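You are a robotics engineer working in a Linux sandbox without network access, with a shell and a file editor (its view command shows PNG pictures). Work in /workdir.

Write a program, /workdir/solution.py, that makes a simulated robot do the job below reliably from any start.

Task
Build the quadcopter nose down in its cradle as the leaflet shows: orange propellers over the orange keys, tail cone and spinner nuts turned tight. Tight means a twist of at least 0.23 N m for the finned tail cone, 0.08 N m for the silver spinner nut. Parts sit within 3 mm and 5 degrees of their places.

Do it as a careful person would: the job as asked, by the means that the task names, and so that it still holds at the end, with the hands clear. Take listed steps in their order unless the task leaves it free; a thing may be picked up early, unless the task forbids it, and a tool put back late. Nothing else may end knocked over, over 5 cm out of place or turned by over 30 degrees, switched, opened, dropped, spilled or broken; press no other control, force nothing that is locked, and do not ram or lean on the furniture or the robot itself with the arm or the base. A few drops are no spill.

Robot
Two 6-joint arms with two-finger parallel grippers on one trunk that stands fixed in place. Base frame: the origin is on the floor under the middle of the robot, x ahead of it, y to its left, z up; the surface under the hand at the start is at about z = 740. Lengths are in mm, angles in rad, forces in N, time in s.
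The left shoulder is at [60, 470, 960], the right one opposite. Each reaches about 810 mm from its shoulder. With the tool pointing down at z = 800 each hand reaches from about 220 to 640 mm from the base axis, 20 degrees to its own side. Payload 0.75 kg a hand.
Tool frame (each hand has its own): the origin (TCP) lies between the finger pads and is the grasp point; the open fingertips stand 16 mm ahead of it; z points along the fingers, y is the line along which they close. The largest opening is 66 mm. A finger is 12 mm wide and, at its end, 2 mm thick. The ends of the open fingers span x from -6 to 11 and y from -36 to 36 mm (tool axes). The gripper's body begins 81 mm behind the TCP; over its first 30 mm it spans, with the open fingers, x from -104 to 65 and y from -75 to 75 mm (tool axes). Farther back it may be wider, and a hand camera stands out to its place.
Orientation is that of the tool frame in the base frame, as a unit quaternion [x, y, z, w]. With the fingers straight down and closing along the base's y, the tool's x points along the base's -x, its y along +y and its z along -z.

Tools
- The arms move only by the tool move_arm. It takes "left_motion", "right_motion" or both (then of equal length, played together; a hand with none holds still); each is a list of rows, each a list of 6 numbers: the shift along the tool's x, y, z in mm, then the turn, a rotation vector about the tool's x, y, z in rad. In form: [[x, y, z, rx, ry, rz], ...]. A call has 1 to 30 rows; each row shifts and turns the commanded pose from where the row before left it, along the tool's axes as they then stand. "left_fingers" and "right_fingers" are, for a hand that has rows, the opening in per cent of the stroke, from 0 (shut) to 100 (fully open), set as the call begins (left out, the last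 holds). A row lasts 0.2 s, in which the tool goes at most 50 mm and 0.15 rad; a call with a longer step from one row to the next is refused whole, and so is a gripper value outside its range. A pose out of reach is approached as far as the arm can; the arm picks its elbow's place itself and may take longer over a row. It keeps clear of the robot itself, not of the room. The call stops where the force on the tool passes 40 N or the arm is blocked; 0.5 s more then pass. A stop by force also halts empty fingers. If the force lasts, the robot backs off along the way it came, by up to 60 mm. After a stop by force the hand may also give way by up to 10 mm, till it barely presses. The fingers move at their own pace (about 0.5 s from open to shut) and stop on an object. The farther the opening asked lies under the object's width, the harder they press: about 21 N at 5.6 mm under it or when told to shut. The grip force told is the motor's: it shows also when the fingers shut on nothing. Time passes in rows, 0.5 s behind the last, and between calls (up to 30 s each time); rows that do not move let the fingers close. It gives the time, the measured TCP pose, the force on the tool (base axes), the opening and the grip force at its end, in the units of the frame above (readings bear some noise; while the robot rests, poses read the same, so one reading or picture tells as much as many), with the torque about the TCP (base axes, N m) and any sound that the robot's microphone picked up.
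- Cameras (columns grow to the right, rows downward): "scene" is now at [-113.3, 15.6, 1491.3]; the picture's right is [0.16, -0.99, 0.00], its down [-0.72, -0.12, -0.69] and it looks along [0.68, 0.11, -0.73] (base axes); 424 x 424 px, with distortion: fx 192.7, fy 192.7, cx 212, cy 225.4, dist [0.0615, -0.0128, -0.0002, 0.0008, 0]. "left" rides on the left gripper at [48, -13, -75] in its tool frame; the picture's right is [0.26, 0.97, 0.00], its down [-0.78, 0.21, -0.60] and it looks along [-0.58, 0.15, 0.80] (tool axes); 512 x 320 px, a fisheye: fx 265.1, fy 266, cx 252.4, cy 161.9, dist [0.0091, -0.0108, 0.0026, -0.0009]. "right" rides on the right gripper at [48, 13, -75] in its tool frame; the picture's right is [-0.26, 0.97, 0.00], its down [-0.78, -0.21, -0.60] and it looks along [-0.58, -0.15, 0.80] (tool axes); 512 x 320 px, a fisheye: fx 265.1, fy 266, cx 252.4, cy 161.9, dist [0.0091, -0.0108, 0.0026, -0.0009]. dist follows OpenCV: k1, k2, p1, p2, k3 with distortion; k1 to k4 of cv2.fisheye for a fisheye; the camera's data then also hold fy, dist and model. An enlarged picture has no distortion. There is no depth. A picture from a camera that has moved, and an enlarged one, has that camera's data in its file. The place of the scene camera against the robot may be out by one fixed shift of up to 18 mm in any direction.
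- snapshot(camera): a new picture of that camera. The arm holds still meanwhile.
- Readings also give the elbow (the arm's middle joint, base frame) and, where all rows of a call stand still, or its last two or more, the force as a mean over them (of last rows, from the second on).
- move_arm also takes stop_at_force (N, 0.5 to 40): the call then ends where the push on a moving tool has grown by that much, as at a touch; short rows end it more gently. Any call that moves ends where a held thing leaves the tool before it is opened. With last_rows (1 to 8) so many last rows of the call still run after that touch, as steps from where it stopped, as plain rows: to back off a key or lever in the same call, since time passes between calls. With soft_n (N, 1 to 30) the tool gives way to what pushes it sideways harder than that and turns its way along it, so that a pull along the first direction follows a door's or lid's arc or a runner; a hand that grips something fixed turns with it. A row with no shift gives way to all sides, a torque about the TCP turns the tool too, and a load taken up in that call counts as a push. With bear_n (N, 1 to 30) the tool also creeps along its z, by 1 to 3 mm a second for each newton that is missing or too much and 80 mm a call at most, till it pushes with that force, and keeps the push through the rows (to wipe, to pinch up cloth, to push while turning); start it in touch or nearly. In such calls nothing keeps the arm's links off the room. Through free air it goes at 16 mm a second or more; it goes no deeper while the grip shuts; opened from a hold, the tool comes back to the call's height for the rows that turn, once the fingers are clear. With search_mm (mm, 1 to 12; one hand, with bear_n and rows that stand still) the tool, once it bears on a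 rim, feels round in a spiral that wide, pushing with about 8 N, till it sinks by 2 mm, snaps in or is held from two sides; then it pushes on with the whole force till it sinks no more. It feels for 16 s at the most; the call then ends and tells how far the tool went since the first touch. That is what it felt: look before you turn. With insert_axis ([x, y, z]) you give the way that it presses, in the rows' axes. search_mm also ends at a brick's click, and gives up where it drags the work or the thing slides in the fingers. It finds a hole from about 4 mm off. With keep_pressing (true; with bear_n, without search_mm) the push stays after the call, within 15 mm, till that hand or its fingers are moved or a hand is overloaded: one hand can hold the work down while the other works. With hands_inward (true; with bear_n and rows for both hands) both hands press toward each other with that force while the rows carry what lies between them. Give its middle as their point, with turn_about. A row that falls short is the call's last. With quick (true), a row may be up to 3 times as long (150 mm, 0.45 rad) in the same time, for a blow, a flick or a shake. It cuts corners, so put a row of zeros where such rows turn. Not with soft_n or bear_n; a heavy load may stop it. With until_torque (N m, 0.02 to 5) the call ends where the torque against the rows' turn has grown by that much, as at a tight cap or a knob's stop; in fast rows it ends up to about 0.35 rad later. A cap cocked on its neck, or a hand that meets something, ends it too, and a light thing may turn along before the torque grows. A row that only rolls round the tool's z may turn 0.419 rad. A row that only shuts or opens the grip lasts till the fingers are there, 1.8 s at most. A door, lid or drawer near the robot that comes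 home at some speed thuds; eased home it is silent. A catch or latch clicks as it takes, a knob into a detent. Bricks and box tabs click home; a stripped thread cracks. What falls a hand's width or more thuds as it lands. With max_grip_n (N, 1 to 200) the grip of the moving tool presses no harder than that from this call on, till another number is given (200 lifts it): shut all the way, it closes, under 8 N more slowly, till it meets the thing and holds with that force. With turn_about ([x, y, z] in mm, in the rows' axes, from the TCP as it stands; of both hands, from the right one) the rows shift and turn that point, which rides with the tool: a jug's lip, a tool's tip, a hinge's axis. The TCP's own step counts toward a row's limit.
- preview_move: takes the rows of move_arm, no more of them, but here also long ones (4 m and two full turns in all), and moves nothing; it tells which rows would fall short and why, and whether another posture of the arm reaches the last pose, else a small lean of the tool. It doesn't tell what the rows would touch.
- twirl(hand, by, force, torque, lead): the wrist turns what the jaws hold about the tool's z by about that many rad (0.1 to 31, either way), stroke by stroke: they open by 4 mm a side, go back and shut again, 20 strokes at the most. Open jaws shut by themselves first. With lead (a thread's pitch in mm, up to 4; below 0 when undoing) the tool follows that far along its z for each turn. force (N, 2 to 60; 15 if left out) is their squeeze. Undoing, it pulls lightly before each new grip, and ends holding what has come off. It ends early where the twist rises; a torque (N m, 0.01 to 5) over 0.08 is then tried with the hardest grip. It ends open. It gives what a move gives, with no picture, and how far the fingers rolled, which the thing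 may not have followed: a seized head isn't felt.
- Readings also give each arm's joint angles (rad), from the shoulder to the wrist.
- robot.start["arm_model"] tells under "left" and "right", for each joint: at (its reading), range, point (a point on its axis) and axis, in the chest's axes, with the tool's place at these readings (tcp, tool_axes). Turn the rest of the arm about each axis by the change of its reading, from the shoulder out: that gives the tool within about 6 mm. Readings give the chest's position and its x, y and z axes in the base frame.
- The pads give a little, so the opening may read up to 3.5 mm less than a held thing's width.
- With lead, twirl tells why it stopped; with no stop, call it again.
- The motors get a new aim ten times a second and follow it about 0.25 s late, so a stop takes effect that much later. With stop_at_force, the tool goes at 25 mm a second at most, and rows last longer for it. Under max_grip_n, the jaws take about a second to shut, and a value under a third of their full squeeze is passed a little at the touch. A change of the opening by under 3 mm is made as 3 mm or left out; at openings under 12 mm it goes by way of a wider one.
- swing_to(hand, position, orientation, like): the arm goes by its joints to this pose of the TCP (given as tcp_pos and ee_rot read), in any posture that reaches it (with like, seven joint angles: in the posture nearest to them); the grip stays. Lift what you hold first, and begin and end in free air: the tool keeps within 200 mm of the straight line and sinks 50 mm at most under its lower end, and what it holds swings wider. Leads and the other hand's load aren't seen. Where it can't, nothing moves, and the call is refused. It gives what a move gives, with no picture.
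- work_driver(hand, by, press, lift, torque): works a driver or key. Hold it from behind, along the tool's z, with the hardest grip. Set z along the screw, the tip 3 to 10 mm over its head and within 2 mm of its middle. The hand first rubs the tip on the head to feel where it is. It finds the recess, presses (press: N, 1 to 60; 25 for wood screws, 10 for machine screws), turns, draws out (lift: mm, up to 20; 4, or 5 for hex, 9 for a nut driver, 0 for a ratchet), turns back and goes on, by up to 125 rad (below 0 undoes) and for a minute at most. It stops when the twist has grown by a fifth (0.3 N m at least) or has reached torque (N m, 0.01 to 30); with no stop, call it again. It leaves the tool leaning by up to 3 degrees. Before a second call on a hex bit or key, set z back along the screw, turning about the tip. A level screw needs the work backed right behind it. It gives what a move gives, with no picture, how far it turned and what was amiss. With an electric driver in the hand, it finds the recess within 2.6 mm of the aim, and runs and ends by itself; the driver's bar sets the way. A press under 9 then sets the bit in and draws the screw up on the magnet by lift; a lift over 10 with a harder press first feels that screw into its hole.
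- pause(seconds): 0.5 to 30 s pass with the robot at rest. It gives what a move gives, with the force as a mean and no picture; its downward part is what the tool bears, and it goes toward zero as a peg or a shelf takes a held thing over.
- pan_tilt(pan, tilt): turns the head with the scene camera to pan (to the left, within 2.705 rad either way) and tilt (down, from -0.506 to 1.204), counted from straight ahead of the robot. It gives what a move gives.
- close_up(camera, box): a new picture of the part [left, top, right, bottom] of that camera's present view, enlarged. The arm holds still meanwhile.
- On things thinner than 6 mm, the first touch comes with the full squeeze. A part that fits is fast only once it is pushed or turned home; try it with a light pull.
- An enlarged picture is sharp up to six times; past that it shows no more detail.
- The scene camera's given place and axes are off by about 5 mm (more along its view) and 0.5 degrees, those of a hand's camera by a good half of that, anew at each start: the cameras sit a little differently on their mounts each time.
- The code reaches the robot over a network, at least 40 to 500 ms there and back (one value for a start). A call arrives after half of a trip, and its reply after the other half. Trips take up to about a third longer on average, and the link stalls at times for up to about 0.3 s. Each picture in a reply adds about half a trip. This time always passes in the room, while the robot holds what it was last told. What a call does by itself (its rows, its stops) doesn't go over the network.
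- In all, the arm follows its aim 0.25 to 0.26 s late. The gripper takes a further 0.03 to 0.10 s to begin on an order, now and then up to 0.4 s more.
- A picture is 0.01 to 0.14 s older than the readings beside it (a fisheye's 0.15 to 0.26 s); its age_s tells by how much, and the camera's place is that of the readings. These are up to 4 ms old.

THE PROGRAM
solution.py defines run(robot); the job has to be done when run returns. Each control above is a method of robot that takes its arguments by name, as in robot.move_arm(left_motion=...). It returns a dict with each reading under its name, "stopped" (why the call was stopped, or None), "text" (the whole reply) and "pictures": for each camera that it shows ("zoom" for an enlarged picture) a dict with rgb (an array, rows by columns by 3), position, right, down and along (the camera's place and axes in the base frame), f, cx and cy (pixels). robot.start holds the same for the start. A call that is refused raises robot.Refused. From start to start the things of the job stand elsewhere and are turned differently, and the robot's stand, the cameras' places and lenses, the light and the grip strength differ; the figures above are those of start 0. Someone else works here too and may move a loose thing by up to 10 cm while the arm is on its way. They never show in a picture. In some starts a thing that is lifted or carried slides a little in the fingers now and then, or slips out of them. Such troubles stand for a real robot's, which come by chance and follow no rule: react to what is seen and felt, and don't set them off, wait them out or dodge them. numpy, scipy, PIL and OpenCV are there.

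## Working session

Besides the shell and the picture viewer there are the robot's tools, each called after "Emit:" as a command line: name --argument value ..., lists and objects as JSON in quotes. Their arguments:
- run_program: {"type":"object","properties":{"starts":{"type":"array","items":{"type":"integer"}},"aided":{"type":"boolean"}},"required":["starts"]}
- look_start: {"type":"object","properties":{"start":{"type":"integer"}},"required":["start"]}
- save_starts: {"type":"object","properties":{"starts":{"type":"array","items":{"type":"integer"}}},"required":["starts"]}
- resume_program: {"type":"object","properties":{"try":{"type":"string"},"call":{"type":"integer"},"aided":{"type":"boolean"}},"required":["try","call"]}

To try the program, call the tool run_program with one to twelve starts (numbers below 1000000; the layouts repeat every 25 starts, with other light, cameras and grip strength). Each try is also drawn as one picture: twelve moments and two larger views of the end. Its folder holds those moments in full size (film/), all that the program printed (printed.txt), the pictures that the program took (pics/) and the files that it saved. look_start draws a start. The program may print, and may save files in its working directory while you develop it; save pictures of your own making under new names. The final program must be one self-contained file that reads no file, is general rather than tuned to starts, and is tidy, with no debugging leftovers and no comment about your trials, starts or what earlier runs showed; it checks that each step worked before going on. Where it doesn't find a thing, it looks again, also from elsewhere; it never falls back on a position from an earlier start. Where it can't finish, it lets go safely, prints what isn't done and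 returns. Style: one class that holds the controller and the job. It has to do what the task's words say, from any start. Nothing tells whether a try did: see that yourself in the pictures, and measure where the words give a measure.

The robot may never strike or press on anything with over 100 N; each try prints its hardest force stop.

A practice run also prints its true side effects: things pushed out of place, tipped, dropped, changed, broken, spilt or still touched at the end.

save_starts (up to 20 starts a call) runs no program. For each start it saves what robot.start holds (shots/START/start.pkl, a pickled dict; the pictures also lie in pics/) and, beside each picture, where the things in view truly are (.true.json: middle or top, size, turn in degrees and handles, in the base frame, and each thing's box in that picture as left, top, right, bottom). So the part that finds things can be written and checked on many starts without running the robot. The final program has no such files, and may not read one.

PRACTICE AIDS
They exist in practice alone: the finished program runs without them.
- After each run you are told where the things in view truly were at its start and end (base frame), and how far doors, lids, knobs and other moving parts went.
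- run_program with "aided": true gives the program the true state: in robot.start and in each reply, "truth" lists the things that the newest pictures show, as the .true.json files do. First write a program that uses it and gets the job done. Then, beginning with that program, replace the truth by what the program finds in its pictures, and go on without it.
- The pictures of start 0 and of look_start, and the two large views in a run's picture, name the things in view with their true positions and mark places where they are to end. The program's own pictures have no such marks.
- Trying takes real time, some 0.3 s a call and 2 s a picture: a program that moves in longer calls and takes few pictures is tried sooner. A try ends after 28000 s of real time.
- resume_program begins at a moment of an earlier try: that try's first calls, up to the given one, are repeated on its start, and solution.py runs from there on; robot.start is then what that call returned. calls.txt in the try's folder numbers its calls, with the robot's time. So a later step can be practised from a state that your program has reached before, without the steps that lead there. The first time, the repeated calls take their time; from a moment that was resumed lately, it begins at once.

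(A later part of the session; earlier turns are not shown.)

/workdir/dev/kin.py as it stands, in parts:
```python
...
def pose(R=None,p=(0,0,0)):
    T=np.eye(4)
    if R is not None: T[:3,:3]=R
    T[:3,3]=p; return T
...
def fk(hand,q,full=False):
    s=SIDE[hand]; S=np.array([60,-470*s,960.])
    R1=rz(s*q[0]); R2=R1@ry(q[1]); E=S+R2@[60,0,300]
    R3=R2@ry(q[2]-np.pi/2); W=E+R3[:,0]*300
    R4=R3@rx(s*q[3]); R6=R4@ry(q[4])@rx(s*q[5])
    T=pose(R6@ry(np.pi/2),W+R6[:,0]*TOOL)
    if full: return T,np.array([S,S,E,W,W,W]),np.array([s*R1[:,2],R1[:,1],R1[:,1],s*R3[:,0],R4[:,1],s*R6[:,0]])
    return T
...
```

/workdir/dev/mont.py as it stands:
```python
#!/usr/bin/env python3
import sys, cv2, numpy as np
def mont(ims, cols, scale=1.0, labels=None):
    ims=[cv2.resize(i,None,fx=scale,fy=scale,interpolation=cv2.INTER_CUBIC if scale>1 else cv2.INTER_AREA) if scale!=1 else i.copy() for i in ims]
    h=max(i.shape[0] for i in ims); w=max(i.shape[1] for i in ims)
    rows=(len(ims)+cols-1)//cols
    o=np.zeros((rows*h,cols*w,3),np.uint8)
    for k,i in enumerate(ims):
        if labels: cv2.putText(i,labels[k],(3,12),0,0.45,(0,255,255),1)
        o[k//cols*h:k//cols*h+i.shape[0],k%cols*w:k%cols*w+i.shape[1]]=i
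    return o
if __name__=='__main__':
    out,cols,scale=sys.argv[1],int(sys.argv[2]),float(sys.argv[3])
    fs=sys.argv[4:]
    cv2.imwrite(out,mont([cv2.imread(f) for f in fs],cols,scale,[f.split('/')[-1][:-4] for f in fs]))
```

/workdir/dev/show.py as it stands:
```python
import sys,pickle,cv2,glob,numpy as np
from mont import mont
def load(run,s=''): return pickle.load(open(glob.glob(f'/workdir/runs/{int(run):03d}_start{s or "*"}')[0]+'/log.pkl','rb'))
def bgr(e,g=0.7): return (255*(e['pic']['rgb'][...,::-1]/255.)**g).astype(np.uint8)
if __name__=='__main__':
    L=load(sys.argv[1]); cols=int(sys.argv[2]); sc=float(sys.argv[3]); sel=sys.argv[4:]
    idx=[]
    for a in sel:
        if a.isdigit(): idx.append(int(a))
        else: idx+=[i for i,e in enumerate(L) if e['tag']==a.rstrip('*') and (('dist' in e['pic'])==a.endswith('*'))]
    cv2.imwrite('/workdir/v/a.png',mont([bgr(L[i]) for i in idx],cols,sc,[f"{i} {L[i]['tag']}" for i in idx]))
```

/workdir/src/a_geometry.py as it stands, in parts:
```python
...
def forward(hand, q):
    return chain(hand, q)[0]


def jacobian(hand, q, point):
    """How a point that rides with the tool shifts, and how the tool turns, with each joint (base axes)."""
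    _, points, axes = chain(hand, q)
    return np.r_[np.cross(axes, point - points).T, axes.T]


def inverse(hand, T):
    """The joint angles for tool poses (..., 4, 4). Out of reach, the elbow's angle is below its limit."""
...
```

```bash
cd /workdir; python3 dev/show.py 4 4 0.85 15 17 19 21 23 25 27 29 31 33 35 37 39 41 43 45 47 49; cp v/a.png v/b.png; python3 dev/mont.py v/c.png 4 0.6 runs/003_start0/pics/02[1-9]_zoom.png runs/003_start0/pics/03*_zoom.png
```

```text
[ WARN:0@0.095] global loadsave.cpp:275 findDecoder imread_('runs/003_start0/pics/03*_zoom.png'): can't open/read file: check file path/integrity
Traceback (most recent call last):
  File "/workdir/dev/mont.py", line 15, in <module>
    cv2.imwrite(out,mont([cv2.imread(f) for f in fs],cols,scale,[f.split('/')[-1][:-4] for f in fs]))
                    ~~~~^^^^^^^^^^^^^^^^^^^^^^^^^^^^^^^^^^^^^^^^^^^^^^^^^^^^^^^^^^^^^^^^^^^^^^^^^^^^
  File "/workdir/dev/mont.py", line 4, in mont
    ims=[cv2.resize(i,None,fx=scale,fy=scale,interpolation=cv2.INTER_CUBIC if scale>1 else cv2.INTER_AREA) if scale!=1 else i.copy() for i in ims]
         ~~~~~~~~~~^^^^^^^^^^^^^^^^^^^^^^^^^^^^^^^^^^^^^^^^^^^^^^^^^^^^^^^^^^^^^^^^^^^^^^^^^^^^^^^^^^^^^^^
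cv2.error: OpenCV(4.12.0) /io/opencv/modules/imgproc/src/resize.cpp:4208: error: (-215:Assertion failed) !ssize.empty() in function 'resize'
```

View /workdir/v/b.png

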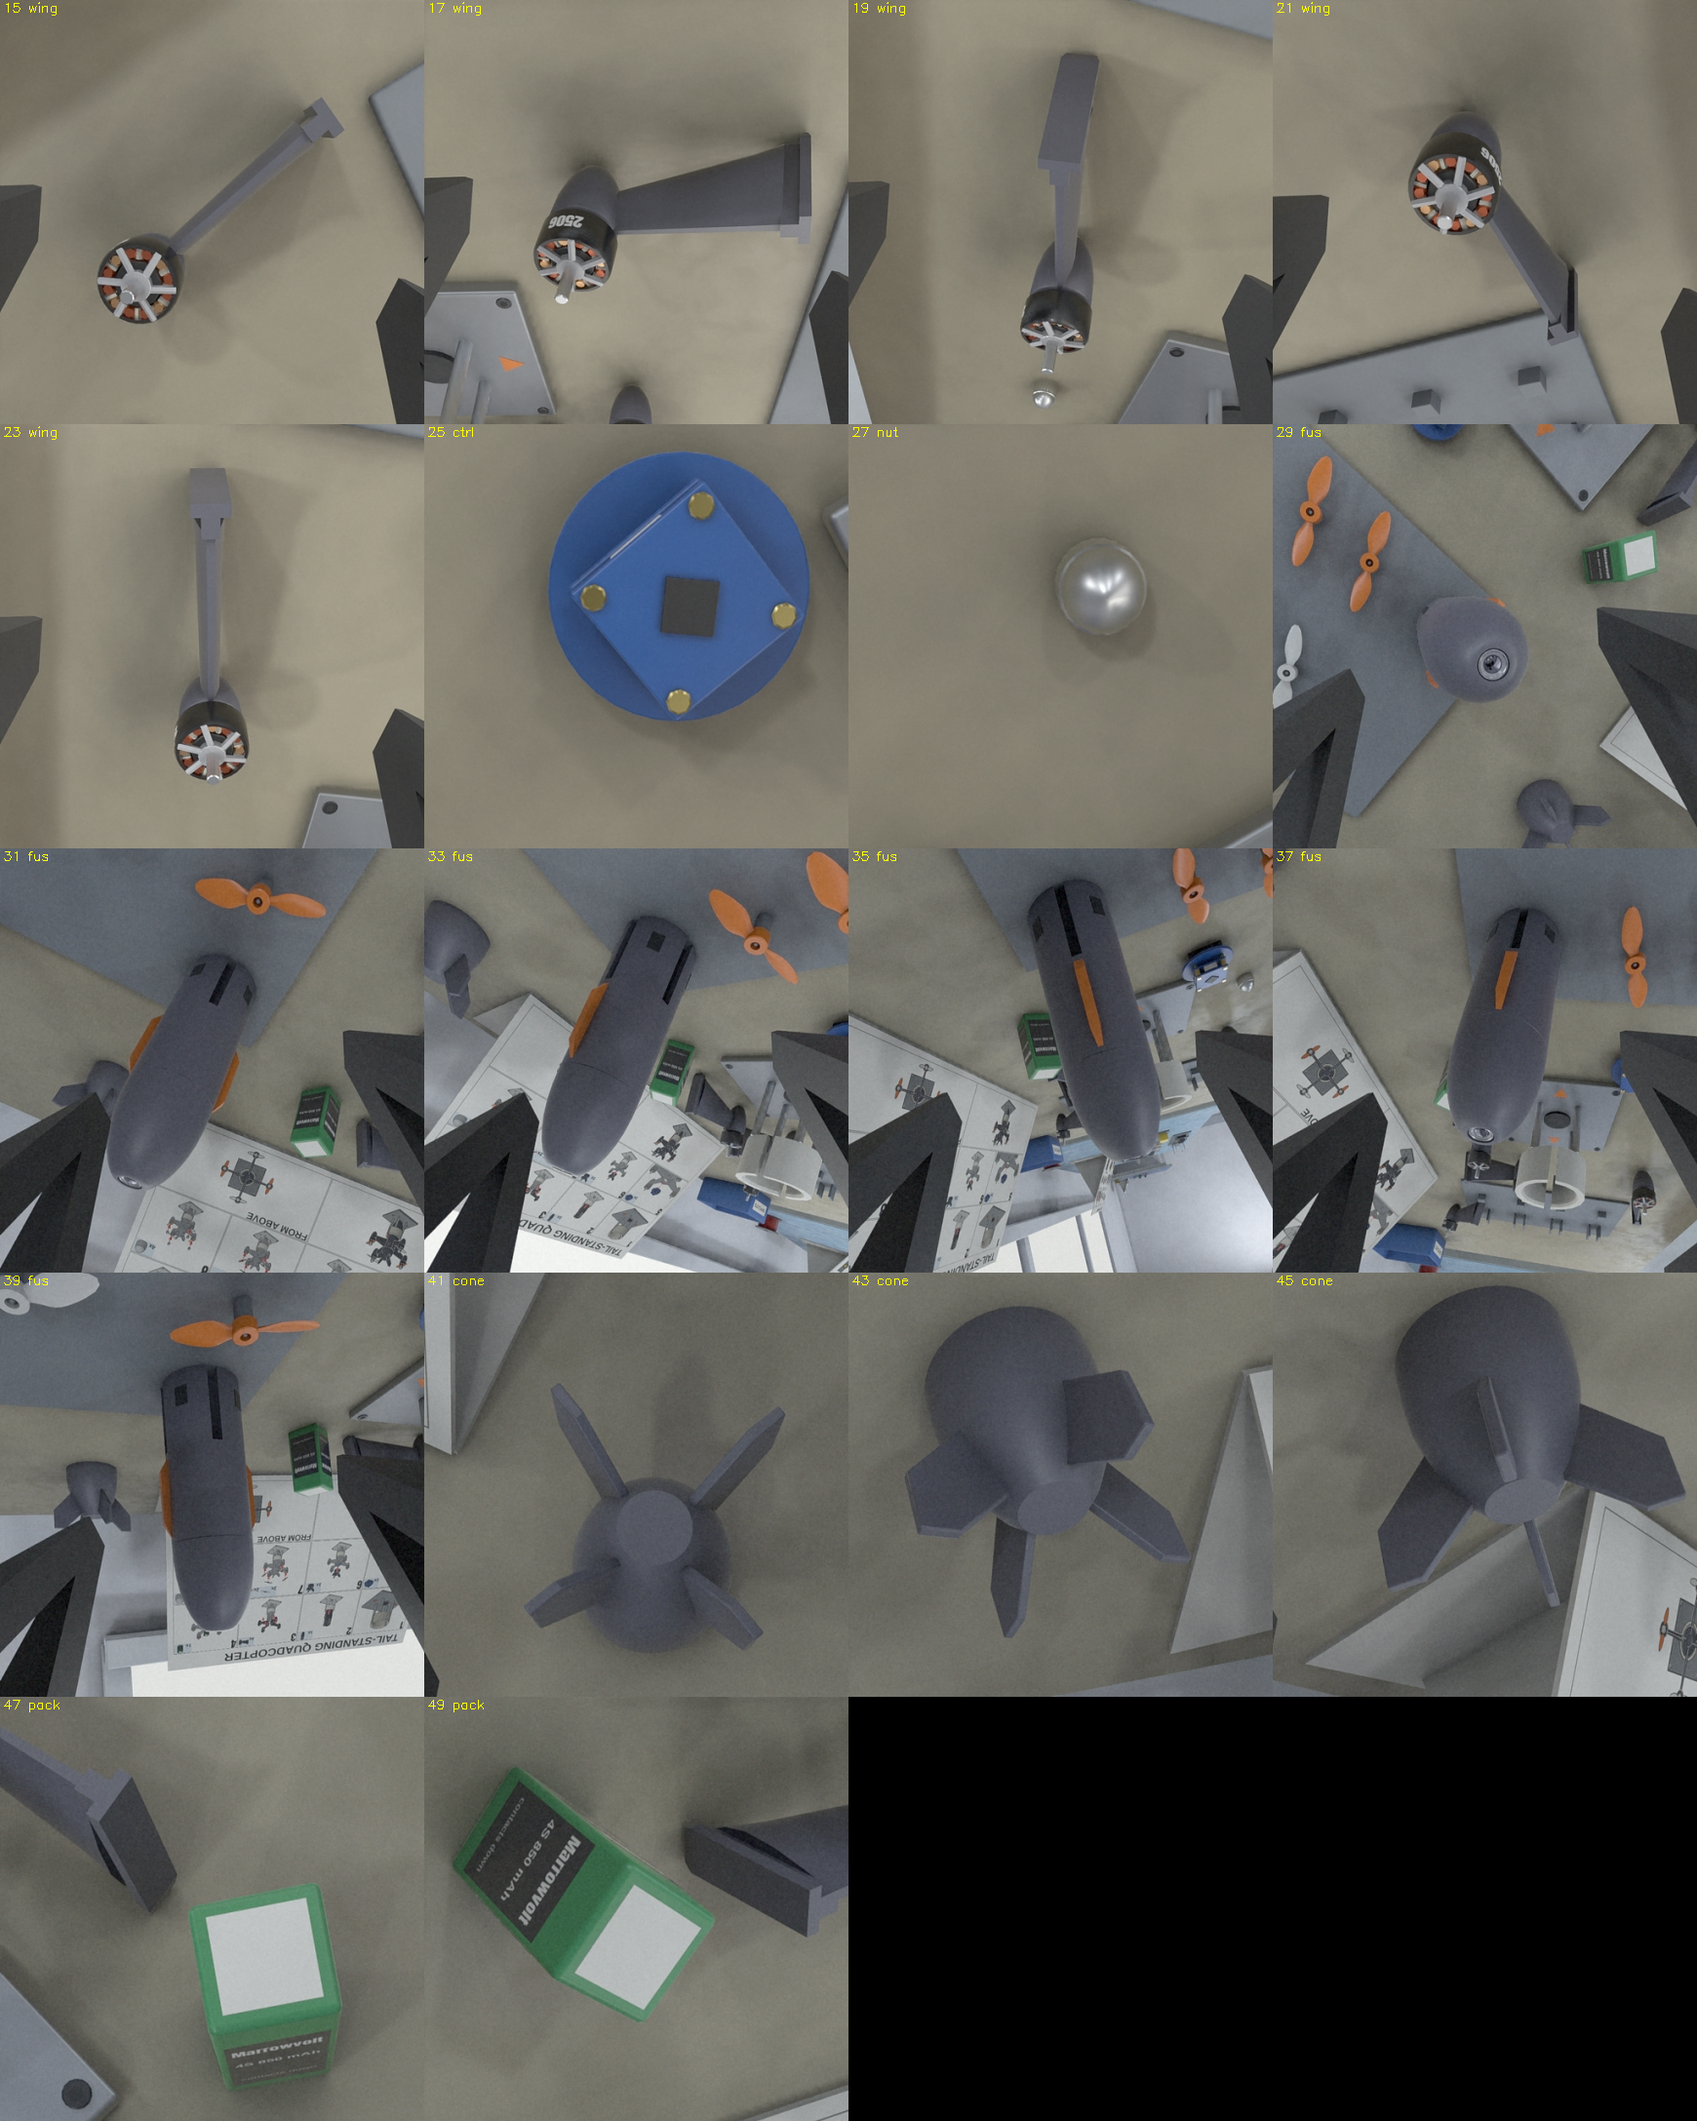

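View /workdir/v/c.png

```text
The path /workdir/v/c.png does not exist. Please provide a valid path.
```

```bash
cd /workdir; python3 dev/mont.py v/c.png 4 0.9 runs/003_start0/pics/02[1-9]_zoom.png
```

```text
(no output)
```

View /workdir/v/c.png

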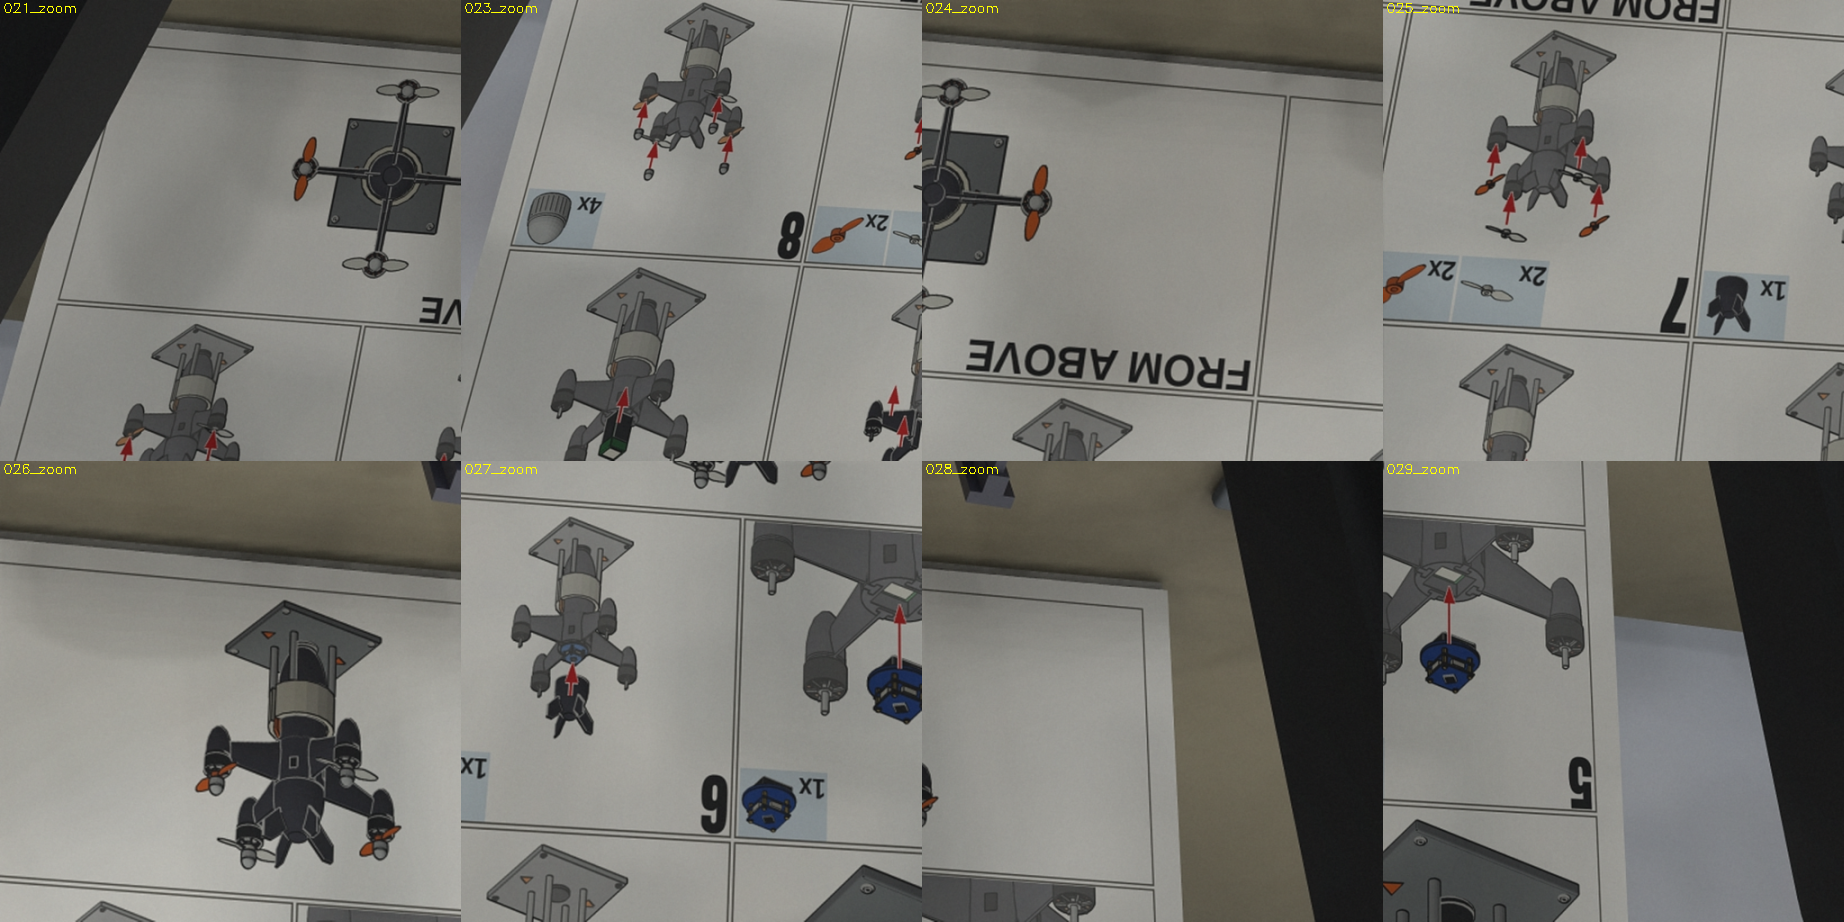

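```bash
cd /workdir; cat > dev/t1.py <<'E'
from shapefit import *
import kin
L=load(5)
def TT(e,h): return pose(Rotation.from_quat(e['read'][h+'_ee_rot']).as_matrix(),e['read'][h+'_tcp_pos'])
for i in (0,1,3,5,7,9,18,20,22,24,26,28):
    e=L[i]; p=e['pic']; print(i,e['cam'],{k:np.round(p[k],4) for k in ('f','cx','cy')},e['read']['left_grip_width'],e['read']['right_grip_width'],e['read']['chest position'],e['read']['chest axes'][0])
print(L[1]['pic']['position'],L[1]['pic']['right'],L[1]['read']['left_ee_rot'],L[1]['read']['left_tcp_pos'],L[1]['pic'].keys())
q=np.array([.5,.2,1.4,.3,1.2,.4])
for h in HANDS: print(np.abs(forward(h,q)-kin.fk(h,q)).max(),inverse(h,forward(h,np.array([q,q*.9]))), np.abs(jacobian(h,q,forward(h,q)[:3,3])).max())
E
export OPENBLAS_NUM_THREADS=1; cd dev; python3 t1.py; cd ..; python3 dev/show.py 5 4 0.9 0 2 4 6 1 3 5 7 18 20 22 24 26 28 9 15
```

```text
0 left {'f': np.float64(265.1), 'cx': np.float64(252.4), 'cy': np.float64(161.9)} 66.0 66.0 [0.0, 0.1, 960.1] [1.0, 0.0, 0.0]
1 left {'f': np.float64(315.5), 'cx': np.float64(247.9), 'cy': np.float64(259.9)} 66.0 66.0 [0.0, 0.1, 960.1] [1.0, 0.0, 0.0]
3 left {'f': np.float64(315.5), 'cx': np.float64(247.9), 'cy': np.float64(259.9)} 33.0 66.0 [0.0, 0.1, 960.1] [1.0, 0.0, 0.0]
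5 left {'f': np.float64(796.4), 'cx': np.float64(243.5), 'cy': np.float64(262.3)} 6.1 66.0 [0.0, 0.1, 960.1] [1.0, 0.0, 0.0]
7 left {'f': np.float64(796.4), 'cx': np.float64(243.5), 'cy': np.float64(262.3)} 0.0 66.0 [0.0, 0.1, 960.1] [1.0, 0.0, 0.0]
9 right {'f': np.float64(315.5), 'cx': np.float64(247.9), 'cy': np.float64(259.9)} 0.0 66.0 [0.0, 0.1, 960.1] [1.0, 0.0, 0.0]
18 scene {'f': np.float64(632.9), 'cx': np.float64(215.3), 'cy': np.float64(213.1)} 66.0 0.0 [0.0, 0.1, 960.1] [1.0, 0.0, 0.0]
20 scene {'f': np.float64(1137.8), 'cx': np.float64(106.4), 'cy': np.float64(214.3)} 66.0 0.0 [0.0, 0.1, 960.1] [1.0, 0.0, 0.0]
22 scene {'f': np.float64(632.9), 'cx': np.float64(215.3), 'cy': np.float64(213.1)} 66.0 0.0 [0.0, 0.1, 960.1] [1.0, 0.0, 0.0]
24 scene {'f': np.float64(1137.8), 'cx': np.float64(106.4), 'cy': np.float64(214.3)} 66.0 0.0 [0.0, 0.1, 960.1] [1.0, 0.0, 0.0]
26 scene {'f': np.float64(632.9), 'cx': np.float64(215.3), 'cy': np.float64(213.1)} 66.0 0.0 [0.0, 0.1, 960.1] [1.0, 0.0, 0.0]
28 scene {'f': np.float64(1137.8), 'cx': np.float64(106.4), 'cy': np.float64(214.3)} 66.0 0.0 [0.0, 0.1, 960.1] [1.0, 0.0, 0.0]
[ 252.3  232.3 1172.7] [-0.26  0.97  0.01] [-0.002, 1.0, 0.002, -0.002] [300.4, 245.8, 1098.1] dict_keys(['position', 'right', 'down', 'along', 'f', 'cx', 'cy', 'age_s', 'rgb'])
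5.684341886080802e-14 [[0.5  0.2  1.4  0.3  1.2  0.4 ]
 [0.45 0.18 1.26 0.27 1.08 0.36]] 485.43355828256256
5.684341886080802e-14 [[0.5  0.2  1.4  0.3  1.2  0.4 ]
 [0.45 0.18 1.26 0.27 1.08 0.36]] 485.43355828256256
```

View /workdir/v/a.png

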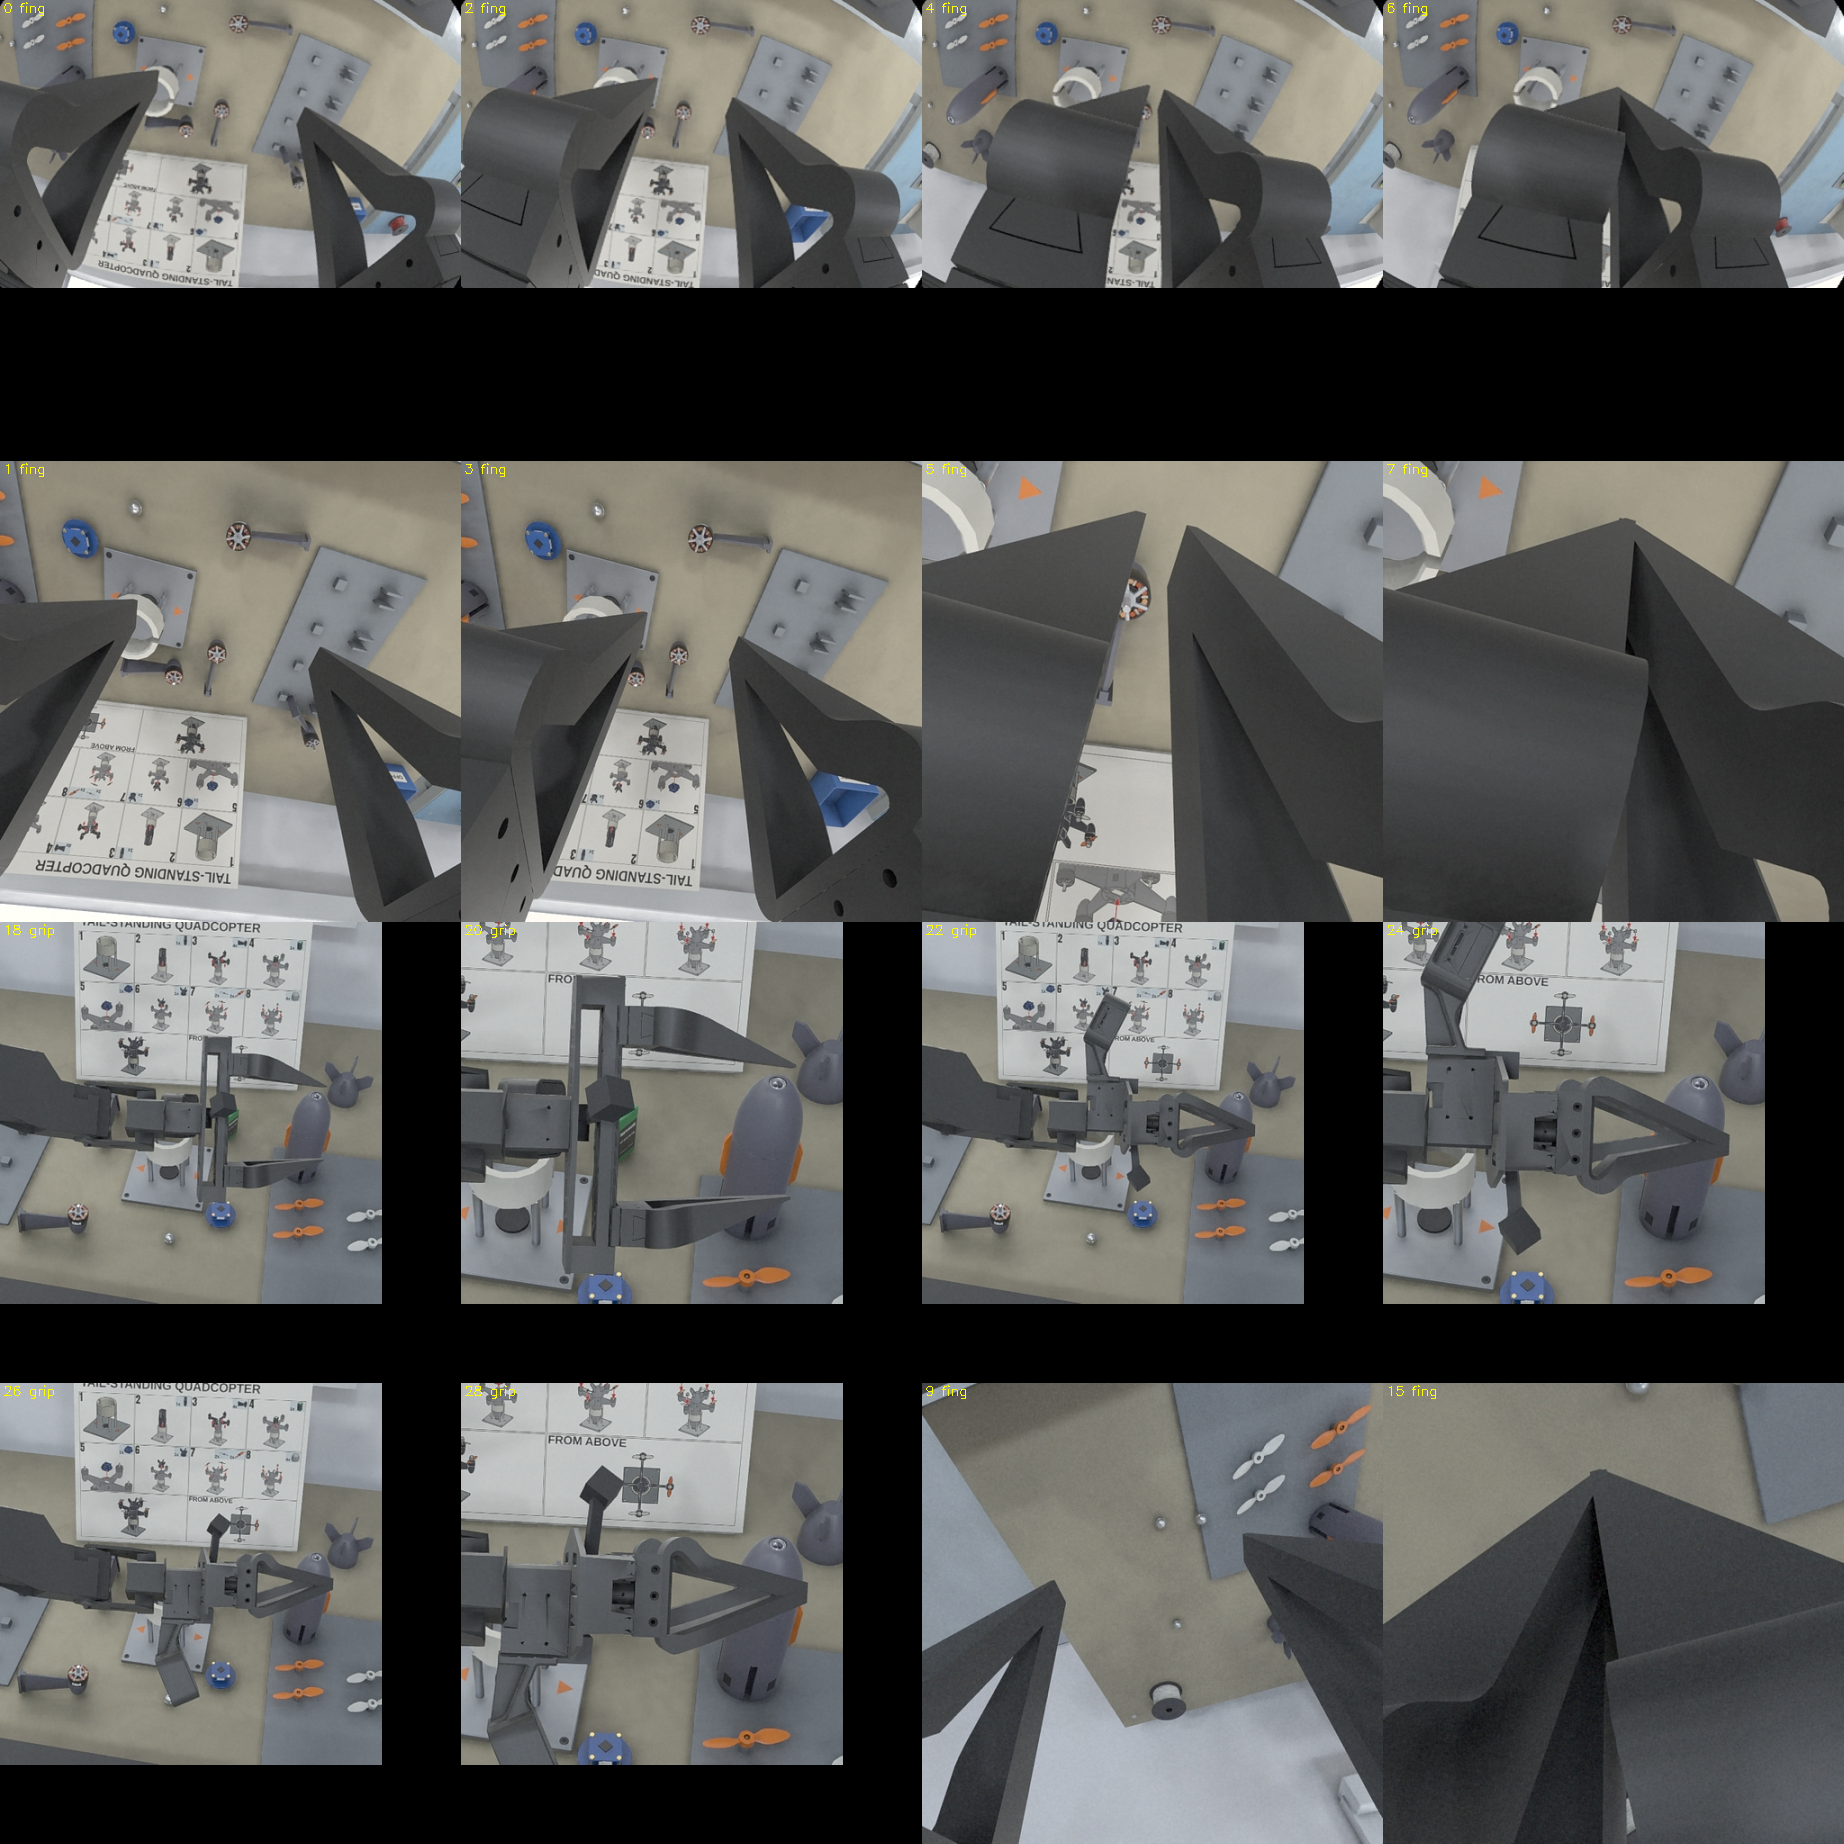

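```bash
cd /workdir; python3 - <<'E'
import sys; sys.path.insert(0,'dev')
from show import *
L=load(4)
def crop(i,x0,y0,x1,y1,s): return cv2.resize(bgr(L[i],0.6)[y0:y1,x0:x1],None,fx=s,fy=s,interpolation=cv2.INTER_CUBIC)
a=crop(17,120,140,490,380,2.4); b=crop(15,330,100,440,200,4); c=crop(23,200,40,310,150,4); d=crop(47,20,60,230,310,2); e=crop(49,280,160,512,340,2.4)
o=np.zeros((1080,1500,3),np.uint8)
for im,(x,y) in zip((a,b,c,d,e),((0,0),(900,0),(0,590),(450,580),(900,590))): o[y:y+im.shape[0],x:x+im.shape[1]]=im
cv2.imwrite('v/a.png',o)
E
```

```text
(no output)
```

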